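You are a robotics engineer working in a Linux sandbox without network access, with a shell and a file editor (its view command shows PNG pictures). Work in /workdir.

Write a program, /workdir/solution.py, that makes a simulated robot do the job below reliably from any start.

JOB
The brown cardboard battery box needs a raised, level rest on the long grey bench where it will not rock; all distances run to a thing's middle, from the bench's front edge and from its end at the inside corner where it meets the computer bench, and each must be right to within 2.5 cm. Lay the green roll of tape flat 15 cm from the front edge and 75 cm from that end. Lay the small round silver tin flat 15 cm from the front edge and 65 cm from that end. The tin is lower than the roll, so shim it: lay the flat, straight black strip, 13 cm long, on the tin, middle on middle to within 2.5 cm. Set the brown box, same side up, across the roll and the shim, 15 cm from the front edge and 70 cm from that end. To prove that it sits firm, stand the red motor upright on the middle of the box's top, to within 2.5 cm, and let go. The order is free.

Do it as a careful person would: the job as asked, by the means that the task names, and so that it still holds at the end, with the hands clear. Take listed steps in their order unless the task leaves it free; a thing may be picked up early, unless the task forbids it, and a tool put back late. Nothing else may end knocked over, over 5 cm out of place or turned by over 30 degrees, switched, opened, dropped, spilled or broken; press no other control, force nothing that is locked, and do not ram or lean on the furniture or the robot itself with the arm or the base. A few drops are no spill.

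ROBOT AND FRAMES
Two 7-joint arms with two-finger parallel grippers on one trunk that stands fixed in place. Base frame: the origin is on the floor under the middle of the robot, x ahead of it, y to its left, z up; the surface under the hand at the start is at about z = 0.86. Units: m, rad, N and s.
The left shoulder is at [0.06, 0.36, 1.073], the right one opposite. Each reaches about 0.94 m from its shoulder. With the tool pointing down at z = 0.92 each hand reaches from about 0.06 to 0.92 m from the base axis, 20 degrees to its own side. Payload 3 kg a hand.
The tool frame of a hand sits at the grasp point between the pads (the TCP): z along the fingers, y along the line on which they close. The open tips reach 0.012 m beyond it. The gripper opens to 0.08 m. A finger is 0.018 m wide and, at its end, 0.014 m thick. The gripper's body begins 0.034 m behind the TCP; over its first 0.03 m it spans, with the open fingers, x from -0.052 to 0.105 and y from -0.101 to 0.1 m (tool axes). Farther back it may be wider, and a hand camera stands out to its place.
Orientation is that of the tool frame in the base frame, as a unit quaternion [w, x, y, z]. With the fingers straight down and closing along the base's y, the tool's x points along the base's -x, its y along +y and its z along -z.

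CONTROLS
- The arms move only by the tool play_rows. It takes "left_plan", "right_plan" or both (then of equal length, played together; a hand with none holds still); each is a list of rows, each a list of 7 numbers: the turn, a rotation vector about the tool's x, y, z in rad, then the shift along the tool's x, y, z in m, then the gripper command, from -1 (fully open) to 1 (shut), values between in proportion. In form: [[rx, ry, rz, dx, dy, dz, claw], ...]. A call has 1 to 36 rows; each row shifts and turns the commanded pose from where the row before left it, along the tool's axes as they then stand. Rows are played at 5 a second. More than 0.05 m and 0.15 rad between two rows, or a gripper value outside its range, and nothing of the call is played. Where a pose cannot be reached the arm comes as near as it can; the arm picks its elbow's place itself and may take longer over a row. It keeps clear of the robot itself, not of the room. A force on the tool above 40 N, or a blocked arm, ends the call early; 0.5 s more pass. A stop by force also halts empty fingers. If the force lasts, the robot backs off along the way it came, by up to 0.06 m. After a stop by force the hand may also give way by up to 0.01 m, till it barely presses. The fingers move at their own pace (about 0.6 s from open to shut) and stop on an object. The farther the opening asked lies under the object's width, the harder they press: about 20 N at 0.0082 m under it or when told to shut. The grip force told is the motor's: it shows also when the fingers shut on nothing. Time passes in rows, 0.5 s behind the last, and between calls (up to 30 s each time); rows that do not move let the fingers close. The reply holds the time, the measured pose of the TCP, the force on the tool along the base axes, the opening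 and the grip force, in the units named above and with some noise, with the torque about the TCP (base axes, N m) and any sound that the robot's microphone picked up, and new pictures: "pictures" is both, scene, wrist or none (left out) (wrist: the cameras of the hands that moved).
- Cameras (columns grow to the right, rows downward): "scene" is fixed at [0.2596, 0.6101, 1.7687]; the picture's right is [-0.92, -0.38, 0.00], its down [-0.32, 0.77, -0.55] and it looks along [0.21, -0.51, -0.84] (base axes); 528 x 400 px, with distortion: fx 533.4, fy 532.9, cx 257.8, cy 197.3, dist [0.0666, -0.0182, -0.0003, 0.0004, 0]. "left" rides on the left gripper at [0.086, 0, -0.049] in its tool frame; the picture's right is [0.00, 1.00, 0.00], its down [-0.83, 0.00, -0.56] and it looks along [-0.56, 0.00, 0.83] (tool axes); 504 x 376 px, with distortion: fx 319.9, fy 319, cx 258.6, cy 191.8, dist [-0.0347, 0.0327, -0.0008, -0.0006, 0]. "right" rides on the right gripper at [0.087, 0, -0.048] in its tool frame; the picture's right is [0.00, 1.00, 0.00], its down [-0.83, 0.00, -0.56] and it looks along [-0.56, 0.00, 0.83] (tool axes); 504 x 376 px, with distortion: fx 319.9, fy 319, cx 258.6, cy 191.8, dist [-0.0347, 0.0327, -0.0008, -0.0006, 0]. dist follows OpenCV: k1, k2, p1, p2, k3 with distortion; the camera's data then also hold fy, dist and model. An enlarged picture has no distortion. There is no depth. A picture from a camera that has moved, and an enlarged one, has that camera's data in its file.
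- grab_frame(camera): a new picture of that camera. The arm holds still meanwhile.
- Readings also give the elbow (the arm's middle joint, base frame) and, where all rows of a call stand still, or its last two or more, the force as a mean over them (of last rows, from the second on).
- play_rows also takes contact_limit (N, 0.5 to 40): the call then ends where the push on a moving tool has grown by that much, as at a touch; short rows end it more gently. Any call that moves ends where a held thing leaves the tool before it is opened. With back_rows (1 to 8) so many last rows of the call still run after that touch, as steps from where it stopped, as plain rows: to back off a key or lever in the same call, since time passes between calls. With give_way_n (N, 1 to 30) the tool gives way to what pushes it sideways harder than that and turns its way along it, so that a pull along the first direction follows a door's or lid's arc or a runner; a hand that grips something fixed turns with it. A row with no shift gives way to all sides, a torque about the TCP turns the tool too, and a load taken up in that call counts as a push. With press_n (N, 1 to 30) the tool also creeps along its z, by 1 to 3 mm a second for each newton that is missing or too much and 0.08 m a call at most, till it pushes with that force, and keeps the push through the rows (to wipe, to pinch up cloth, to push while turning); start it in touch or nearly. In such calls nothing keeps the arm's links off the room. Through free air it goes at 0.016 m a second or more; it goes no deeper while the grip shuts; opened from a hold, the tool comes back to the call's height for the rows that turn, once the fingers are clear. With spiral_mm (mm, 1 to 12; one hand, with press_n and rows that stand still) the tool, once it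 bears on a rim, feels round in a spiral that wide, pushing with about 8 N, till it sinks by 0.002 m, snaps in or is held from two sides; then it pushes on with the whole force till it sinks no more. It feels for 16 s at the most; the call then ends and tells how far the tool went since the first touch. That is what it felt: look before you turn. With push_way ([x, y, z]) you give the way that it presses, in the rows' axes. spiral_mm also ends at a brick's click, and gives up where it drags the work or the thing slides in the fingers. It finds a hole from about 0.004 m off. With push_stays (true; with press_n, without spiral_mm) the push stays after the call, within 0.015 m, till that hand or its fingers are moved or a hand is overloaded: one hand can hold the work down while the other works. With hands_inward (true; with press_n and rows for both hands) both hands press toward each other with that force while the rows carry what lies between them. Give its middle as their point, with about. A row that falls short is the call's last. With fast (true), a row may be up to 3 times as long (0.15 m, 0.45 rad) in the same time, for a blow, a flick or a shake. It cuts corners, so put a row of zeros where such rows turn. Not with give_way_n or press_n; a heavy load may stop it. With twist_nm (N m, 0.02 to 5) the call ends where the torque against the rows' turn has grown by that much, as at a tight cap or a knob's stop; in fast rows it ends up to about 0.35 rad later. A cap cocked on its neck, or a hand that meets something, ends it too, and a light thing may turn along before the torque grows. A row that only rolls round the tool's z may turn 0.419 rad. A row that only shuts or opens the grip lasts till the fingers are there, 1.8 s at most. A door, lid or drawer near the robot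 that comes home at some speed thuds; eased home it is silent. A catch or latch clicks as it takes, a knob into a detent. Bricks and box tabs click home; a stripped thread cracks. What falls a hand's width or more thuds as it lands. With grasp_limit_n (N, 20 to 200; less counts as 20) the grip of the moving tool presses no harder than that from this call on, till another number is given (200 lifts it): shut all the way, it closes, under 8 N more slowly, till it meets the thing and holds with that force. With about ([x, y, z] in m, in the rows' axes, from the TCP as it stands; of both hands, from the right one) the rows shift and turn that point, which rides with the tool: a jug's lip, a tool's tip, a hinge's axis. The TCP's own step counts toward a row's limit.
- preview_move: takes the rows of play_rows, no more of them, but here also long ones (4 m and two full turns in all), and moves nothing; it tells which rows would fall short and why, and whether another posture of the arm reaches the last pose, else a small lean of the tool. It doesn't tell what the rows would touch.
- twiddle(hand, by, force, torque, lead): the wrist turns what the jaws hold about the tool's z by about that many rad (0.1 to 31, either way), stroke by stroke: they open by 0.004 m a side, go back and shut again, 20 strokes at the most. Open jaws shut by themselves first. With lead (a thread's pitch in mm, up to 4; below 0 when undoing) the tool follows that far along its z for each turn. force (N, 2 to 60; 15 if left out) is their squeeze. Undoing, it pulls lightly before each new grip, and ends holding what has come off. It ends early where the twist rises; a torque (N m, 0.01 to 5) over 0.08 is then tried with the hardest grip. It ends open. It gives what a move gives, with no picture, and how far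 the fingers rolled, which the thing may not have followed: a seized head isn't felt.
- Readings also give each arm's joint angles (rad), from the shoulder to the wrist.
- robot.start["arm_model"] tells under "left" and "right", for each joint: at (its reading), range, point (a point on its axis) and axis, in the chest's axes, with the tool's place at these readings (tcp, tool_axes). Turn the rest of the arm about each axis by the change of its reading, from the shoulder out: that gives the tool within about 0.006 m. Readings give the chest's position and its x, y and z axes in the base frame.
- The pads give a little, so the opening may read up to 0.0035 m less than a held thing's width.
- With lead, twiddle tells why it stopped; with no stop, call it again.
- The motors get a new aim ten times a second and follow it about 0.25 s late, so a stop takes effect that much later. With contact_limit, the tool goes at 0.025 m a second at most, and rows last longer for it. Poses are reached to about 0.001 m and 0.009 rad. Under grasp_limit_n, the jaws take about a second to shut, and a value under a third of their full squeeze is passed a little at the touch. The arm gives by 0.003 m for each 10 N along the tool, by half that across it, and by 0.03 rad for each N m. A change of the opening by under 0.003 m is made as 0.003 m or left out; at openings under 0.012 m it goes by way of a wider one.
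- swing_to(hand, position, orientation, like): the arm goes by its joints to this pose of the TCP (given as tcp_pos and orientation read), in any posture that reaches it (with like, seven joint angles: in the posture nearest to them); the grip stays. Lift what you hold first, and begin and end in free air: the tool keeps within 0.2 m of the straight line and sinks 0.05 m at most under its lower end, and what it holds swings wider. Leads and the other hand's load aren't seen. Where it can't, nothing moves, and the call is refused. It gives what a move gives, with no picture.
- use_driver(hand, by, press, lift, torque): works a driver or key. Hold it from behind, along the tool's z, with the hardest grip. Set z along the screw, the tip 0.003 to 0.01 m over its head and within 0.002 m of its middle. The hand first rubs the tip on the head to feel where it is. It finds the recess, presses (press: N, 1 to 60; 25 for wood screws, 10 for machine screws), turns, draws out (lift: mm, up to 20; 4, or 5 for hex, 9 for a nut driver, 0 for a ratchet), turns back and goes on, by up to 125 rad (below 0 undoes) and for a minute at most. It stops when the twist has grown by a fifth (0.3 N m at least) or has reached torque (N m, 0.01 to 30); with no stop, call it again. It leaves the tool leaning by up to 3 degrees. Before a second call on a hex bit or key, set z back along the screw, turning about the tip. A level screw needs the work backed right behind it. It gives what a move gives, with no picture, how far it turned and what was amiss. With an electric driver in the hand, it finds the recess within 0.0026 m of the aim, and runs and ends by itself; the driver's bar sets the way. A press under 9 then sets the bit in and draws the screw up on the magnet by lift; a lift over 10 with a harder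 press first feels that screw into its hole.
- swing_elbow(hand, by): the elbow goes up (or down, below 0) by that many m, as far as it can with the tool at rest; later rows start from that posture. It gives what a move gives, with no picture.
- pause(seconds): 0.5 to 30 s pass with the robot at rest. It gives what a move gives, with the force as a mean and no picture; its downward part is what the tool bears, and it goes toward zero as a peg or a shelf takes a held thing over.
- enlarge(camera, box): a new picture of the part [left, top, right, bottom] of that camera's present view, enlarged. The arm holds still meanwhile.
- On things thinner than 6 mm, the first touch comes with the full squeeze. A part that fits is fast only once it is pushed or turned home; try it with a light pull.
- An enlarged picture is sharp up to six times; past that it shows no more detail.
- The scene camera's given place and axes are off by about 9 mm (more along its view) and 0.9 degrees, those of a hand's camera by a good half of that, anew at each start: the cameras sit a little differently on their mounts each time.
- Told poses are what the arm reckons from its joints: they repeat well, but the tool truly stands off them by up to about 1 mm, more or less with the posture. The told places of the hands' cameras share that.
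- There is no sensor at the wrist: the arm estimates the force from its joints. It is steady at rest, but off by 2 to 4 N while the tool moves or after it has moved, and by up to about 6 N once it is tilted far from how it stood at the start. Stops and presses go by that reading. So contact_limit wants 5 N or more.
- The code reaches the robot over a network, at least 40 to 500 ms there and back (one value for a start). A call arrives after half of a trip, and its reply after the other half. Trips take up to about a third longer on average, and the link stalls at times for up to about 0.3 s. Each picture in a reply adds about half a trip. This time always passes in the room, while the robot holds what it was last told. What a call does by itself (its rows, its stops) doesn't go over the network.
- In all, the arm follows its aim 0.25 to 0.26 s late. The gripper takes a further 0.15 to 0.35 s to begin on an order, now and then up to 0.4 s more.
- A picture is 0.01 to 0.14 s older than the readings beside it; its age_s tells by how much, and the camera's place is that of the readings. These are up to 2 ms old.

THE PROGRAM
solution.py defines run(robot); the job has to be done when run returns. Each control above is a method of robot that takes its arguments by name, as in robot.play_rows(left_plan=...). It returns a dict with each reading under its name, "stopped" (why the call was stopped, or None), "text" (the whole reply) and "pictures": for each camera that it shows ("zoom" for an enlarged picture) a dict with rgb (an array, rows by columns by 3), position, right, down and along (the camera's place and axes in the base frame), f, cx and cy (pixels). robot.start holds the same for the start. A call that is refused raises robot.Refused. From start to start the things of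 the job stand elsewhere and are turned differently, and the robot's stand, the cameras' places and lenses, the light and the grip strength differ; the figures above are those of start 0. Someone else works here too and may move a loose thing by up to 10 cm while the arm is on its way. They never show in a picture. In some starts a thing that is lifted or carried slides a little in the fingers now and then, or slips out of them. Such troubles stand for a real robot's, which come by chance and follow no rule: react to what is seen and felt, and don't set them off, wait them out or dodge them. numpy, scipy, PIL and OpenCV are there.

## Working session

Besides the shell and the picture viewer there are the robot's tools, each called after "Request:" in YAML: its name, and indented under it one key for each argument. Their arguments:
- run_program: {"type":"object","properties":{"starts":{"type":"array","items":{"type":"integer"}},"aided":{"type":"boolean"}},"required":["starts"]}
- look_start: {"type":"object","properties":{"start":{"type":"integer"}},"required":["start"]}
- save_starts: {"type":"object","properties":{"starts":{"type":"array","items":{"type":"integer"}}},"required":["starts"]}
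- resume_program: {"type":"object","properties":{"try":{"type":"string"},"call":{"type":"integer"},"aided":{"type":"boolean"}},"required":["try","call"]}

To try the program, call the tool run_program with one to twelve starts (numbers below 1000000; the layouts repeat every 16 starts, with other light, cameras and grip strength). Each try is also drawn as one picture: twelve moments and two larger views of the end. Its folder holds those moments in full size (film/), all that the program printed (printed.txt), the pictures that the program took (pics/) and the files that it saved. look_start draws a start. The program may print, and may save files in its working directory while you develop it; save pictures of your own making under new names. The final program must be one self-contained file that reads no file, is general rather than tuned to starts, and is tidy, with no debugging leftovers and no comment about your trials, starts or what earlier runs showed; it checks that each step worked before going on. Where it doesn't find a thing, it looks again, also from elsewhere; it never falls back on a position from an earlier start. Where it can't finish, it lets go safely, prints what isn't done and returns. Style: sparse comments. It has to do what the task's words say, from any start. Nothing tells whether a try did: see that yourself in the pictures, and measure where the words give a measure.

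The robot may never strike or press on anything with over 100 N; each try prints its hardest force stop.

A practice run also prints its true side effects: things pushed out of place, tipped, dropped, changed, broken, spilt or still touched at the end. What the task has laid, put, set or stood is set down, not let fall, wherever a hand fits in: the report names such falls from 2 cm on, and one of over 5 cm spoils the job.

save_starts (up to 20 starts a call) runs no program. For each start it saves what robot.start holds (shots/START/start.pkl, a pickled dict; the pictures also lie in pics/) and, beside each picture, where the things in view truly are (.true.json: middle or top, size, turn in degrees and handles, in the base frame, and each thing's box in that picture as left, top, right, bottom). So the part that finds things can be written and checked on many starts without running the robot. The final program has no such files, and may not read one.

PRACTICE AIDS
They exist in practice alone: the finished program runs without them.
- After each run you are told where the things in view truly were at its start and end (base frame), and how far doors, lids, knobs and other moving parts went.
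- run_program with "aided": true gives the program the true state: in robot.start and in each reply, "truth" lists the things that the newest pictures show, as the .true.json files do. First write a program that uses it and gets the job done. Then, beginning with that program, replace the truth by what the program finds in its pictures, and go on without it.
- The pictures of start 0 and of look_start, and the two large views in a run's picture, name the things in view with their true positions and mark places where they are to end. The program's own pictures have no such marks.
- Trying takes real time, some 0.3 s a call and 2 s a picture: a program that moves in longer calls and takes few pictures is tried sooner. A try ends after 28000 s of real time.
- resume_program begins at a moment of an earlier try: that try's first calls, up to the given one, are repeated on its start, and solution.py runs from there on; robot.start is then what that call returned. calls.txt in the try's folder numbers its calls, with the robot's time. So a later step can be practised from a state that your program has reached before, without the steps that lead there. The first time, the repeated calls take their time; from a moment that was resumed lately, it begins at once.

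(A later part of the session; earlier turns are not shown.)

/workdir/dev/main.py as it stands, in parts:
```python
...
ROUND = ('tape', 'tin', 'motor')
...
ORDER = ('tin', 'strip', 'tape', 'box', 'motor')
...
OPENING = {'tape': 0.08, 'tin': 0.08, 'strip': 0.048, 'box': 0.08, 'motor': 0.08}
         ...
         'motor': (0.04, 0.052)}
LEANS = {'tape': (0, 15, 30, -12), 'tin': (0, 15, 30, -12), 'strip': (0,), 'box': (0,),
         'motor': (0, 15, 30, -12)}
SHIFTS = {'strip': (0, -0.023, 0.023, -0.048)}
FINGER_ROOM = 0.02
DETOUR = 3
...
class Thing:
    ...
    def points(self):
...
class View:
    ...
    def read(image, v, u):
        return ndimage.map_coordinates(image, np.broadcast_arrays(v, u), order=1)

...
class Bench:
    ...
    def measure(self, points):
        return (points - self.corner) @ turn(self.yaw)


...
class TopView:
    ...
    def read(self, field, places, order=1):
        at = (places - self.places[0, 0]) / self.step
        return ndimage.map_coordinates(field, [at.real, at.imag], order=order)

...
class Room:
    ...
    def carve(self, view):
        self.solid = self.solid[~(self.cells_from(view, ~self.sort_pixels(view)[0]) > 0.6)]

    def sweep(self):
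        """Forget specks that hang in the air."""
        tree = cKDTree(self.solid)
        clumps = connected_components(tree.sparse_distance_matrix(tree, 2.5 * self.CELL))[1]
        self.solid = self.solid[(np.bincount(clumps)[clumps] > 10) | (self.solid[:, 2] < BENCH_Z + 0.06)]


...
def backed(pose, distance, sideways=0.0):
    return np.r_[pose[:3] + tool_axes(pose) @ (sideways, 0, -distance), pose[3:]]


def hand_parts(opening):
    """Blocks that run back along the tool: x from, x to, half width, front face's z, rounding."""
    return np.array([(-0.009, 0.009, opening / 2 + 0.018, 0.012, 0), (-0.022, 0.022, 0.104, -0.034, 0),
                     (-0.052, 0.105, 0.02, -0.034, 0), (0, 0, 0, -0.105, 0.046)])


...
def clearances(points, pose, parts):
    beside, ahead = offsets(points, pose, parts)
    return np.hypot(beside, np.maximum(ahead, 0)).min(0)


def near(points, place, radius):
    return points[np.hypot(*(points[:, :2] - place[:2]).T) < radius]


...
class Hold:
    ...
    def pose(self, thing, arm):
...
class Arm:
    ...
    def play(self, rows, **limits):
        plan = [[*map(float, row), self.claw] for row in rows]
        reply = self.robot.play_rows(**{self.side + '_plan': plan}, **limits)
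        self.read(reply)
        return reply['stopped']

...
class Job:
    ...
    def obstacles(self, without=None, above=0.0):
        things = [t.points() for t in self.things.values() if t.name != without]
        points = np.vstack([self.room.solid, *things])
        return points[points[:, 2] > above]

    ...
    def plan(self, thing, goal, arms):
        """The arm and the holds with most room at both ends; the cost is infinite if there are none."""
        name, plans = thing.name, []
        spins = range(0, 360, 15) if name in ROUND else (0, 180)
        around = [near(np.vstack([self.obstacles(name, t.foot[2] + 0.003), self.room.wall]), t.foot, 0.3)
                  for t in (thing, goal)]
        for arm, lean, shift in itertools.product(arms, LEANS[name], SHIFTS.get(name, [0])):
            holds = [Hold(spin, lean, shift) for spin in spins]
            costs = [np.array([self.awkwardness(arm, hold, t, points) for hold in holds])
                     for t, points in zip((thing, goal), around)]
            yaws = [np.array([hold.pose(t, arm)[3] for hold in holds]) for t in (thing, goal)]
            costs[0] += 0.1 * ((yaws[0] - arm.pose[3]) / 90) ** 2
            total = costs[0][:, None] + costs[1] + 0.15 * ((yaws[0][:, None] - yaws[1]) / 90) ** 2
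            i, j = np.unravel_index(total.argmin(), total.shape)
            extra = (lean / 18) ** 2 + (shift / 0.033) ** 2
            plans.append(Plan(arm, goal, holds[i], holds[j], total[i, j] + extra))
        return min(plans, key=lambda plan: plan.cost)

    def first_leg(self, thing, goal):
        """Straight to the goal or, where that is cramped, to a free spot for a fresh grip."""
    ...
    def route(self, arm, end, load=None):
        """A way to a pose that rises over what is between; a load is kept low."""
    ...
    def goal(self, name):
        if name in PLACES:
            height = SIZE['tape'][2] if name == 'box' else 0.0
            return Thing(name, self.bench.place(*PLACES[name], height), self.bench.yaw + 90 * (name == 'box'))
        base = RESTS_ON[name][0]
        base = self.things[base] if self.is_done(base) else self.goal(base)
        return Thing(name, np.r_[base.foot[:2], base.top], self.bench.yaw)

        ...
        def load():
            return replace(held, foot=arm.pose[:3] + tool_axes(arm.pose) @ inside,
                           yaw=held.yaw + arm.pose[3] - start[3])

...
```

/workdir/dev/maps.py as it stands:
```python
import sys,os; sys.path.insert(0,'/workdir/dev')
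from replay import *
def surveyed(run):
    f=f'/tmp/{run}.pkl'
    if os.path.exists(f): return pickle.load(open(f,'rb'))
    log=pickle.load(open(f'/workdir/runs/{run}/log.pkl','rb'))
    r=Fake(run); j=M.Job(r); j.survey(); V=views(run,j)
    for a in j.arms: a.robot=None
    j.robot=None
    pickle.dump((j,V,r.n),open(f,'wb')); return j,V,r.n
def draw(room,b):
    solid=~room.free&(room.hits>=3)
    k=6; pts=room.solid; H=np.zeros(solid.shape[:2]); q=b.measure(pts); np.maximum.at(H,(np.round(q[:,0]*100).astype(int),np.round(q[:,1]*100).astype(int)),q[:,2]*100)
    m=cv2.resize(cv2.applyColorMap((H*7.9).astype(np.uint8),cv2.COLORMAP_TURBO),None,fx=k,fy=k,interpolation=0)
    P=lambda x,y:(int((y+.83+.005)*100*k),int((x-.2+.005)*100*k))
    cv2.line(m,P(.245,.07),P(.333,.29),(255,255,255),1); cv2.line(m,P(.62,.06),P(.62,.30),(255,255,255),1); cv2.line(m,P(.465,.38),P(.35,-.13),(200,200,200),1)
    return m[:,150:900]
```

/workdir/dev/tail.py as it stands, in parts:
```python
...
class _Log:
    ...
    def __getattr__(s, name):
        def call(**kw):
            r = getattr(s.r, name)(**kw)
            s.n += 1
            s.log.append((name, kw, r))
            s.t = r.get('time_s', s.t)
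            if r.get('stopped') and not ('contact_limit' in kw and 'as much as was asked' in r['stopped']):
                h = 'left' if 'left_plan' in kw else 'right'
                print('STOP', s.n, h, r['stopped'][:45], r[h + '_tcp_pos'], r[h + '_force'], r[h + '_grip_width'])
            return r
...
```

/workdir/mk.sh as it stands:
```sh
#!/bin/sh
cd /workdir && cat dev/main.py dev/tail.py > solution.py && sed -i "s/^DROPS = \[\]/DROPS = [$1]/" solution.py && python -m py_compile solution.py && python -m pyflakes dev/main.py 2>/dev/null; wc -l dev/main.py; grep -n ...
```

```bash
cd /workdir && python - <<'E'
p='dev/main.py'
s=open(p).read()
a="""LEANS = {'tape': (0, 15, 30, -12), 'tin': (0, 15, 30, -12), 'strip': (0,), 'box': (0,),
         'motor': (0, 15, 30, -12)}"""
b="""LEANS = {'tape': (0, 15, 30, -12), 'tin': (0, 15, 30, -12), 'strip': (0, 15, -15), 'box': (0,),
         'motor': (0, 15, 30, -12)}"""
assert a in s
s=s.replace(a,b).replace("SHIFTS = {'strip': (0, -0.023, 0.023, -0.048)}","SHIFTS = {'strip': (0, -0.023, 0.023, -0.036, -0.048)}")
open(p,'w').write(s)
E
./mk.sh; python t13.py 013_start39 013_start18 013_start21 | grep -E "strip|start"; cat > t15.py <<'E'
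import numpy as np; np.set_printoptions(linewidth=200,precision=2,suppress=True)
import sys; sys.path.insert(0,'dev')
from maps import *
ims=[]
for run in sys.argv[1:]:
    j,V,n=surveyed(run); off=j.bench.corner-(0.2,-0.83,0.86)
    log=pickle.load(open(f'runs/{run}/log.pkl','rb'))
    last=[k for k,(nm,kw,r) in enumerate(log) if nm=='play_rows' and 'left_plan' in kw and 0.07<r['left_grip_width']<0.078][0]
    for v in V:
        if n<v.n<=last and v.at[2]>1.06: j.room.carve(v); j.room.sweep()
    for name in M.ORDER[:3]: j.things[name]=j.goal(name)
    th=j.things['box']; goal=j.goal('box'); pl=j.plan(th,goal,j.arms); arm=pl.arm
    arm.pose=M.backed(pl.take.pose(th,arm),.035); arm.width=.074
    p=np.array(j.route(arm,M.backed(pl.leave.pose(goal,arm),.035),M.replace(th,foot=th.foot+.035*M.UP)))
    print(run,((p[::2,2]-.86-.04)*100).round().astype(int),p[::2,3].round().astype(int))
    k=6; H=np.zeros((52,152)); q=j.bench.measure(j.room.solid); np.maximum.at(H,(np.round(q[:,0]*100).astype(int),np.round(q[:,1]*100).astype(int)),q[:,2]*100)
    m=cv2.resize(cv2.applyColorMap((H*7.9).astype(np.uint8),cv2.COLORMAP_TURBO),None,fx=k,fy=k,interpolation=0)
    for x in j.bench.measure(p[:,:3]): cv2.circle(m,(int((x[1]+.005)*100*k),int((x[0]+.005)*100*k)),2,(255,255,255),-1)
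    ims.append(m[:,330:900])
cv2.imwrite('v.png',np.vstack([np.hstack(ims[:2]),np.hstack(ims[2:4])]))
E
python t15.py 014_start24 014_start22 014_start26 014_start55
```

```text
1212 dev/main.py
1217:DROPS = []
013_start39 [ 0.  -0.1  0. ]
   strip direct 8.7 right 89>89 -15 -0.023 6.5 [ 0.34 -0.05  0.86]
   strip direct 1.9 left -91>0 15 0 1.9 [ 0.35 -0.28  0.87]
013_start18 [0. 0. 0.]
   strip direct 2.5 right 90>0 0 -0.036 2.5 [ 0.35 -0.18  0.87]
013_start21 [ 0.1 -0.1  0. ]
   strip direct 1.6 right 90>-0 -15 -0.023 1.6 [ 0.45 -0.28  0.87]
014_start24 [16 16 20 23 24 24 19 14  9  5  5  5  5  5  5  5  5  5  5] [  4   4   4   4   4   4   4   4   4   1 -10 -20 -31 -42 -52 -63 -74 -85 -90]
014_start22 [16 16 16 16 16 16 15 15 10  5  5  5  5  5  5  5  5  5  5] [  4  -7 -18 -28 -39 -50 -61 -71 -82 -90 -90 -90 -90 -90 -90 -90 -90 -90 -90]
014_start26 [16 16 16 18 20 20 17 15 11  6  5  5  5  5  5  5  5  5  5] [  3  -7 -18 -29 -39 -50 -61 -71 -82 -90 -90 -90 -90 -90 -90 -90 -90 -90 -90]
014_start55 [16 16 18 22 22 19 15 15 10  5  5  5  5  5  5  5  5  5  5] [  3  -8 -18 -29 -39 -50 -61 -71 -82 -90 -90 -90 -90 -90 -90 -90 -90 -90 -90]
```

View /workdir/v.png

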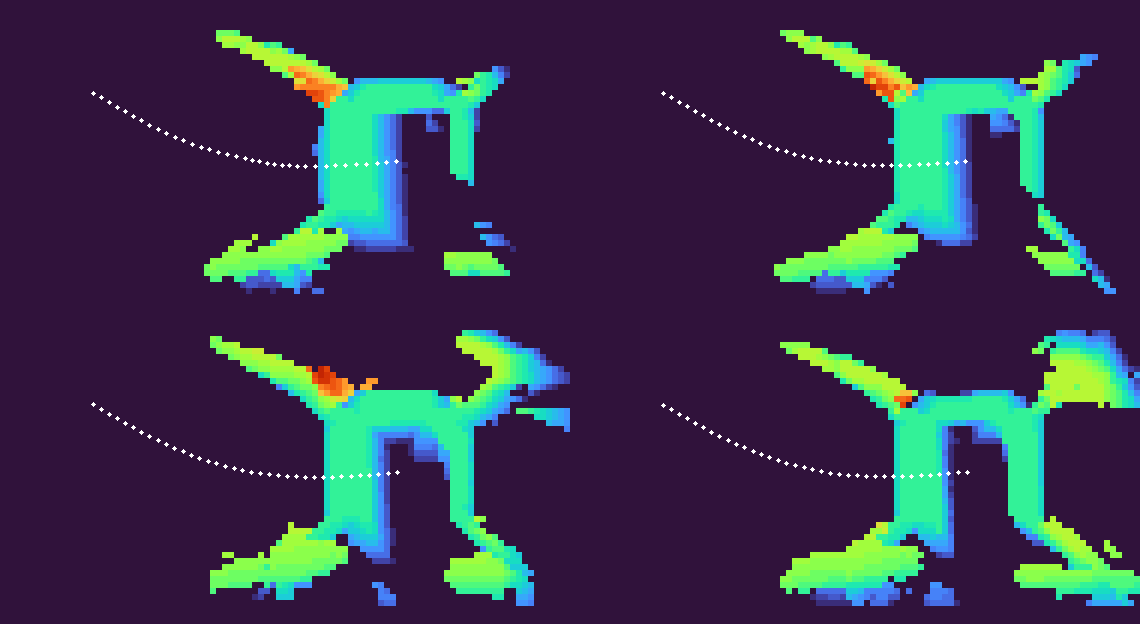

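```bash
cd /workdir && cat > t16.py <<'E'
import numpy as np; np.set_printoptions(linewidth=220,precision=2,suppress=True)
import sys,copy; sys.path.insert(0,'dev')
from maps import *
from scipy.spatial import cKDTree
from multiprocessing import Pool
def one(run):
    j,V,n=surveyed(run); out=[f'{run} {j.bench.corner[:2]-(0.2,-0.83)}']
    base=copy.deepcopy(j.things); blocks=[]
    for name in ('tin','strip','tape','motor'):
        rows=[]
        for dx in np.arange(-.1,.101,.025):
            s=''
            for dy in np.arange(-.1,.101,.025):
                j.things=copy.deepcopy(base)
                for e in M.ORDER[:M.ORDER.index(name)]: j.things[e]=j.goal(e)
                th=j.things[name]; th.foot=th.foot+(dx,dy,0)
                q=j.bench.measure(th.points())
                o=j.obstacles(name); o=o[o[:,2]<.90]
                if np.hypot(dx,dy)>.101 or cKDTree(o[:,:2]).query(th.points()[:,:2])[0].min()<.008 or q[:,0].min()<0 or q[:,0].max()>j.bench.depth: s+='  .'; continue
                p=j.first_leg(th,j.goal(name))
                if not np.isfinite(p.cost): s+='  X'; continue
                pts=M.near(np.vstack([j.obstacles(name,th.foot[2]+.003),j.room.wall]),th.foot,.3)
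                s+='%3d'%min(99,1000*M.clearances(pts,p.take.pose(th,p.arm),M.hand_parts(M.OPENING[name])).min())
            rows.append(s)
        blocks.append(rows)
    return '\n'.join(out+[' |'.join(r) for r in zip(*blocks)])
with Pool(2) as p:
    for s in p.map(one,sys.argv[1:]): print(s)
E
time python t16.py 013_start39 013_start18 013_start30 013_start25
```

```text
013_start39 [ 0.  -0.1]
  .  .  .  . 34  .  .  .  . |  .  .  .  .  .  .  .  .  . |  .  .  .  . 41  .  .  .  . |  .  .  .  .  3  .  .  .  .
  .  . 37 27 34 25 29  .  . |  .  . 22 12  8 10  0  .  . |  .  . 50 71 64 53 42  .  . |  .  . 30 22 16  7  .  .  .
  . 24 28 26 32 25 25 30  . |  . 21 19  7 17  0  0  0  . |  . 38 55 76 86 75 61 48  . |  . 29 26 39 24 19 11  3  .
  . 22 28 24 24 26 24 26  . |  . 20 19  6 16 10  0  0  . |  . 42 61 82 87 74 60 45  . |  . 24 26 39 24 22 24 19  .
  . 23 23 24 25 24 24 25  . | 47 32 20 15 32 25 16  .  . | 48 55 70 71 65 54 39 28 25 |  2 26 26 24 27 29 32 23 23
  . 26 32 33 33 33 27 30  . |  . 50 25 24 28 14 27  .  . |  . 63 55 46 43 32 46 39  . |  . 24 26 41 37 31 31 31  .
  . 10 15 43 28 45 27 26  . |  . 36 24 22 28 27  2  2  . |  . 42 30 53 37 30 21 39  . |  . 23 26 32 32 48 47 47  .
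  .  . 36 42 24 42 42  .  . |  .  . 27 27 25 22 14  .  . |  .  . 51 36 39 27 25  .  . |  .  . 14 25 32 54 56  .  .
  .  .  .  . 20  .  .  .  . |  .  .  .  . 27  .  .  .  . |  .  .  .  . 23  .  .  .  . |  .  .  .  . 31  .  .  .  .
013_start18 [0. 0.]
  .  .  .  . 39  .  .  .  . |  .  .  .  .  .  .  .  .  . |  .  .  .  . 37  .  .  .  . |  .  .  .  .  7  .  .  .  .
  .  . 23 34 40 31 30  .  . |  .  . 33 31 21 14  3  .  . |  .  . 49 70 60 50 42  .  . |  .  . 25 24 17  7  .  .  .
  . 22 26 32 36 27 27 25  . |  . 55 30 28 16 18  6  0  . |  . 36 54 75 82 74 62 45  . |  . 28 39 29 24 26 12  2  .
  .  . 24 25 42 26 37 30  . |  . 54 29 27 15 18  .  .  . |  . 41 59 76 76 69 65 49  . |  . 28 39 29 26 22 24 19  .
  .  . 24 25 37 26 32 29  . | 38 49 31 29 19 26 15  .  . | 48 54 62 52 51 46 41 29 25 | 13 28 37 29 26 29 32 23 22
  . 20 30 27 33 30 26 30  . |  . 40 46 29 28 20 24  .  . |  . 60 44 28 26 25 27 23  . |  . 28 38 29 40 31 31 31  .
  . 13 27 27 32 37 34 32  . |  . 39 37 34 32 28 11 11  . |  . 37 31 47 35 23 29 27  . |  . 28 32 29 52 48 46 46  .
  .  . 35 35 34 34 34  .  . |  .  . 27 27 27 22 16  .  . |  .  . 38 28 32 32 17  .  . |  .  . 25 27 37 56 56  .  .
  .  .  .  . 19  .  .  .  . |  .  .  .  . 25  .  .  .  . |  .  .  .  . 19  .  .  .  . |  .  .  .  . 31  .  .  .  .
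013_start30 [ 0.15 -0.  ]
  .  .  .  . 44  .  .  .  . |  .  .  .  .  .  .  .  .  . |  .  .  .  . 56  .  .  .  . |  .  .  .  .  6  .  .  .  .
  .  . 28 39 38 31 30  .  . |  .  . 41 26 24 24  2  .  . |  .  . 52 72 74 62 49  .  . |  .  . 27 23 19  9  .  .  .
  . 22 28 37 34 30 25 25  . |  . 43 41 24 22 22  0  0  . |  . 54 65 82 90 83 66 46  . |  . 29 40 31 24 25  5  0  .
  .  . 25 25 28 29 35 27  . |  . 43 41 24 22 22  0  0  . |  . 75 83 83 68 59 52 33  . |  . 30 23 31 38 21 24 12  .
  . 22 27 24 35 29 27 30  . | 37 48 29 27 31 21  .  .  . | 51 75 90 68 48 35 28 22 24 | 18 30 41 31 26 28 32 25 25
  . 24 22 28 31 30 32 30  . |  . 41 47 23 29 28  .  .  . |  . 80 84 59 35 38 25 30  . |  . 24 39 29 38 34 34 34  .
  . 15 23 42 30 35 33 29  . |  . 40 37 23 29 27 27  .  . |  . 76 72 59 34 35 36 24  . |  . 28 31 34 36 49 48 48  .
  .  . 37 37 37 37 37  .  . |  .  . 27 27 25 22 21  .  . |  .  . 51 39 25 33 25  .  . |  .  . 24 24 36 54 54  .  .
  .  .  .  . 22  .  .  .  . |  .  .  .  . 27  .  .  .  . |  .  .  .  . 30  .  .  .  . |  .  .  .  . 29  .  .  .  .
013_start25 [-0.01  0.05]
  .  .  .  . 39  .  .  .  . |  .  .  .  .  .  .  .  .  . |  .  .  .  . 63  .  .  .  . |  .  .  .  .  8  .  .  .  .
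  .  . 25 34 39 31 30  .  . |  .  . 34 32 34 15  4  .  . |  .  . 51 71 82 64 46  .  . |  .  . 41 25 20 10  .  .  .
  . 22 27 32 35 28 25 30  . |  . 56 31 29 31  7  7  0  . |  . 54 65 82 99 81 64 50  . |  . 21 26 21 26 27 14  4  .
  .  . 25 31 48 28 30 28  . |  . 56 31 29 31  7  .  .  . |  . 75 83 97 99 86 74 50  . |  . 21 25 39 26 24 26 17  .
  . 21 25 27 36 28 31 28  . | 37 47 33 31 36 15  .  .  . | 52 76 99 89 78 68 51 42 25 |  8 31 37 24 28 30 34 25 25
  . 22 22 28 34 30 25 30  . |  . 39 48 35 33 37 13  .  . |  . 80 82 66 55 47 33 21  . |  . 29 29 35 43 34 34 34  .
  . 14 27 27 33 37 34 33  . |  . 39 37 36 34 34 13 13  . |  . 73 66 46 34 24 33 27  . |  . 25 28 35 44 50 48 48  .
  .  . 31 31 31 31 31  .  . |  .  . 27 27 27 22 15  .  . |  .  . 48 33 25 24 20  .  . |  .  . 16 23 44 52 52  .  .
  .  .  .  . 16  .  .  .  . |  .  .  .  . 27  .  .  .  . |  .  .  .  . 18  .  .  .  . |  .  .  .  . 27  .  .  .  .
real	1m1.432s
user	1m54.442s
sys	0m0.729s
```

```bash
cd /workdir && sed -i "s/'strip': (0, 15, -15), 'box'/'strip': (0, 15, -15, -22), 'box'/; s/(0, -0.023, 0.023, -0.036, -0.048)/(0, -0.023, 0.023, -0.036, -0.048, -0.056)/" dev/main.py && sed -i "s/for name in ('tin','strip','tape','motor'):/for name in ('strip',):/" t16.py && python t16.py 013_start39 013_start18 013_start30 013_start25 | grep -v "^  .  .  .  .  .  .  .  .  .$" | awk '/^0/{n=0} n++<5'
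```

```text
013_start39 [ 0.  -0.1]
  .  . 22 12  8 10  0  .  .
  . 21 19  7 25  0  0  0  .
  . 20 19  6 24 10  5  0  .
 47 32 20 15 32 25 18  .  .
013_start18 [0. 0.]
  .  . 33 31 21 14  3  .  .
  . 55 30 28 16 18 25  2  .
  . 54 29 27 15 18  .  .  .
 38 49 31 29 19 26 21  .  .
013_start30 [ 0.15 -0.  ]
  .  . 41 26 24 26 22  .  .
  . 43 41 24 22 23 18  0  .
  . 43 41 24 22 23 18  0  .
 37 48 29 27 31 21  .  .  .
013_start25 [-0.01  0.05]
  .  . 34 32 34 15  4  .  .
  . 56 31 29 31  7 26  3  .
  . 56 31 29 31  7  .  .  .
 37 47 33 31 36 15  .  .  .
```

```bash
cd /workdir && sed -i "s/enumerate(\[.*\]):/enumerate([(-22, -.056), (-22, -.048), (-15, -.056), (0, -.056), (-22, -.036)]):/" dev/exp_strip.py && cat dev/main.py dev/exp_strip.py > solution.py
```

```text
(no output)
```

Request:
run_program:
  starts: [14]
  aided: true

```text
start 14: the program ran to its end; ended at 258 s after 110 calls; force stops 0; side effects: none; picture: runs/016_start14/film.png
truly, at the start (base frame, m): insulating tape middle [0.65, 0.03, 0.869], turned 180.0 degrees; solder paste tin middle [0.67, -0.12, 0.867], turned 180.0 degrees; frame arm middle [0.44, 0.05, 0.862], turned -90.0 degrees; battery box middle [0.615, 0.38, 1.01], turned -176.0 degrees; brushless motor middle [0.642, -0.25, 0.879], turned 180.0 degrees; black mapping drone second propeller middle [0.77, 0.18, 1.001], turned to 0.0 degrees (shut 0.0, open 360.0); black mapping drone middle [0.605, 0.38, 0.927], turned 180.0 degrees; grey inspection drone first propeller middle [0.725, 0.585, 1.12], turned to 0.0 degrees (shut 0.0, open 360.0); telemetry radio middle [0.71, -0.513, 1.02], turned 180.0 degrees
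truly, at the end (base frame, m): insulating tape middle [0.65, 0.03, 0.869], turned 180.0 degrees; drone bench top [0.59, 0.65, 0.86], turned 180.0 degrees; solder paste tin middle [0.67, -0.12, 0.867], turned 180.0 degrees; frame arm middle [0.515, -0.168, 0.862], turned -179.0 degrees; battery box middle [0.615, 0.38, 1.01], turned -176.0 degrees; brushless motor middle [0.642, -0.25, 0.879], turned 180.0 degrees; grey inspection drone fourth propeller middle [0.485, 0.585, 1.12], turned to 0.0 degrees (shut 0.0, open 360.0); black mapping drone fourth propeller middle [0.44, 0.58, 1.001], turned to -0.0 degrees (shut 0.0, open 360.0); black mapping drone first propeller middle [0.44, 0.18, 1.001], turned to -0.0 degrees (shut 0.0, open 360.0); grey inspection drone first propeller middle [0.725, 0.585, 1.12], turned to 0.0 degrees (shut 0.0, open 360.0); black mapping drone middle [0.605, 0.38, 0.927], turned 180.0 degrees
truly, parts that move: black mapping drone second propeller turns from 0 (shut) to 360 (open) degrees: 0 at the start, 0 to 0 on the way, 0 at the end; grey inspection drone first propeller turns from 0 (shut) to 360 (open) degrees: 0 at the start, 0 to 0 on the way, 0 at the end; black mapping drone first propeller turns from 0 (shut) to 360 (open) degrees: -0 at the start, -0 to -0 on the way, -0 at the end; grey inspection drone fourth propeller turns from 0 (shut) to 360 (open) degrees: 0 at the start, 0 to 0 on the way, 0 at the end; black mapping drone fourth propeller turns from 0 (shut) to 360 (open) degrees: -0 at the start, -0 to -0 on the way, -0 at the end; copier copy button slides from 0 (shut) to 4 (open) mm: -0 at the start, -0 to -0 on the way, -0 at the end
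-22 -0.056
   setback the strip is not where it was
-22 -0.048
   setback the fingers closed to 0.000 m on the strip
-15 -0.056
   setback the strip is not where it was
0 -0.056
   held 0.026 [0.444 0.025 0.908] ([0.441, 0.085, 0.898], -87, 0)
   held 0.026 [ 0.45  -0.115  0.907] ([0.48, -0.062, 0.896], -118, 0)
   end [ 0.478 -0.068  0.86 ] 60 ([0.482, -0.064, 0.862], -119, 0)
-22 -0.036
   held 0.0286 [ 0.454 -0.113  0.908] ([0.476, -0.075, 0.894], -118, 0)
   held 0.0286 [ 0.458 -0.168  0.908] ([0.502, -0.167, 0.895], -179, 1)
   end [ 0.509 -0.168  0.86 ] 0 ([0.515, -0.168, 0.862], -179, 0)
```

```bash
cd /workdir && python - <<'E'
import re
p='dev/main.py'
s=open(p).read()
def rep(a,b):
    global s
    assert s.count(a)==1,(a,s.count(a))
    s=s.replace(a,b)
i=s.index("LEANS = "); k=s.index("FINGER_ROOM = ")
s=s[:i]+"""# Ways to hold a thing: (lean, shift along it, cost).
HOLDS = {'box': ((0, 0, 0),),
         'strip': ((0, 0, 0), (0, 0.023, 0.5), (0, -0.023, 0.5), (0, -0.036, 1.5), (0, -0.048, 2),
                   (15, 0, 2), (15, 0.023, 2.5), (-15, -0.023, 2.5), (-15, -0.036, 3.5), (-22, -0.036, 5)),
         **dict.fromkeys(ROUND, ((0, 0, 0), (-12, 0, 0.4), (15, 0, 0.7), (30, 0, 2.8)))}
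"""+s[k:]
rep("for arm, lean, shift in itertools.product(arms, LEANS[name], SHIFTS.get(name, [0])):","for arm, (lean, shift, extra) in itertools.product(arms, HOLDS[name]):")
rep("            extra = (lean / 18) ** 2 + (shift / 0.033) ** 2\n","")
open(p,'w').write(s)
E
./mk.sh; cp solution.py dev/sol_017.py; python t13.py 013_start39 013_start18 013_start21 013_start25 013_start27 013_start30 014_start24 014_start22| grep -E "strip"
```

```text
1213 dev/main.py
1218:DROPS = []
   strip direct 10.0 right 89>89 0 -0.036 7.6 [ 0.34 -0.05  0.86]
   strip direct 2.1 left -91>0 0 0.023 2.1 [ 0.35 -0.28  0.87]
   strip direct 2.8 right 90>0 0 -0.036 2.8 [ 0.35 -0.18  0.87]
   strip direct 2.4 right 90>0 0 -0.048 2.4 [ 0.45 -0.28  0.87]
   strip direct 2.5 right 90>-0 0 -0.048 2.5 [ 0.35 -0.13  0.87]
   strip direct 2.5 right 90>0 0 -0.048 2.5 [ 0.4  -0.23  0.87]
   strip direct 2.4 right 90>0 0 -0.048 2.4 [ 0.5  -0.18  0.87]
   strip direct 2.7 right 90>0 0 -0.036 2.7 [ 0.35 -0.18  0.87]
   strip direct 2.8 right 90>-0 0 -0.036 2.8 [ 0.35 -0.18  0.87]
```

Request:
resume_program:
  try: "014_start71"
  call: 125
  aided: true

```text
start 71: the program ran to its end; ended at 522 s after 128 calls; force stops 0; side effects: none; picture: runs/017_start71/film.png
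truly, at the start (base frame, m): insulating tape middle [0.5, -0.07, 0.869], turned -180.0 degrees; solder paste tin middle [0.52, -0.22, 0.867], turned -180.0 degrees; frame arm middle [0.29, -0.05, 0.862], turned -90.0 degrees; battery box middle [0.465, 0.28, 1.01], turned -176.0 degrees; brushless motor middle [0.492, -0.35, 0.879], turned -180.0 degrees; black mapping drone second propeller middle [0.62, 0.08, 1.001], turned to 0.0 degrees (shut 0.0, open 360.0); telemetry radio middle [0.56, -0.612, 1.02], turned -180.0 degrees; black mapping drone first propeller middle [0.29, 0.08, 1.001], turned to -0.0 degrees (shut 0.0, open 360.0); black mapping drone middle [0.455, 0.28, 0.927], turned -180.0 degrees; gimbal box middle [0.51, -0.6, 0.915], turned -178.0 degrees; black mapping drone third propeller middle [0.62, 0.48, 1.001], turned to 0.0 degrees (shut 0.0, open 360.0)
truly, at the end (base frame, m): insulating tape middle [0.351, -0.177, 0.87], turned 165.0 degrees; solder paste tin middle [0.351, -0.278, 0.867], turned -135.0 degrees; frame arm middle [0.35, -0.28, 0.876], turned 0.0 degrees; battery box middle [0.351, -0.228, 0.909], turned 90.0 degrees; brushless motor middle [0.343, -0.227, 0.958], turned 165.0 degrees; black mapping drone fourth propeller middle [0.29, 0.48, 1.001], turned to -0.0 degrees (shut 0.0, open 360.0); grey inspection drone middle [0.455, 0.685, 0.986], turned -90.0 degrees; black mapping drone middle [0.455, 0.28, 0.927], turned 180.0 degrees; telemetry radio middle [0.56, -0.612, 1.02], turned -180.0 degrees; gimbal box middle [0.51, -0.6, 0.915], turned -178.0 degrees
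truly, parts that move: black mapping drone second propeller turns from 0 (shut) to 360 (open) degrees: 0 at the start, 0 to 0 on the way, -0 at the end; black mapping drone first propeller turns from 0 (shut) to 360 (open) degrees: -0 at the start, -0 to 0.6 on the way, 0.5 at the end; black mapping drone third propeller turns from 0 (shut) to 360 (open) degrees: 0 at the start, 0 to 0 on the way, -0 at the end; grey inspection drone fourth propeller turns from 0 (shut) to 360 (open) degrees: 0 at the start, 0 to 0 on the way, 0 at the end; grey inspection drone first propeller turns from 0 (shut) to 360 (open) degrees: 0 at the start, 0 to 0 on the way, 0 at the end; black mapping drone fourth propeller turns from 0 (shut) to 360 (open) degrees: -0 at the start, -0 to -0 on the way, -0 at the end
Setback: the right hand met something on its way down.
The job is done.
#37 strip r y90>91 l0 s-48 c2.6 #44 strip r y91>90 l-15 s-23 c3.5 h3 #62 strip l y-88>0 l0 s23 c1.4 h5 #80 tape r y-15>-30 l0 s0 c0.0 h3 #97 box l y4>-90 l0 s0 c0.5 h20 #113 motor r y30>15 l0 s0 c0.0 h11 t=522
```

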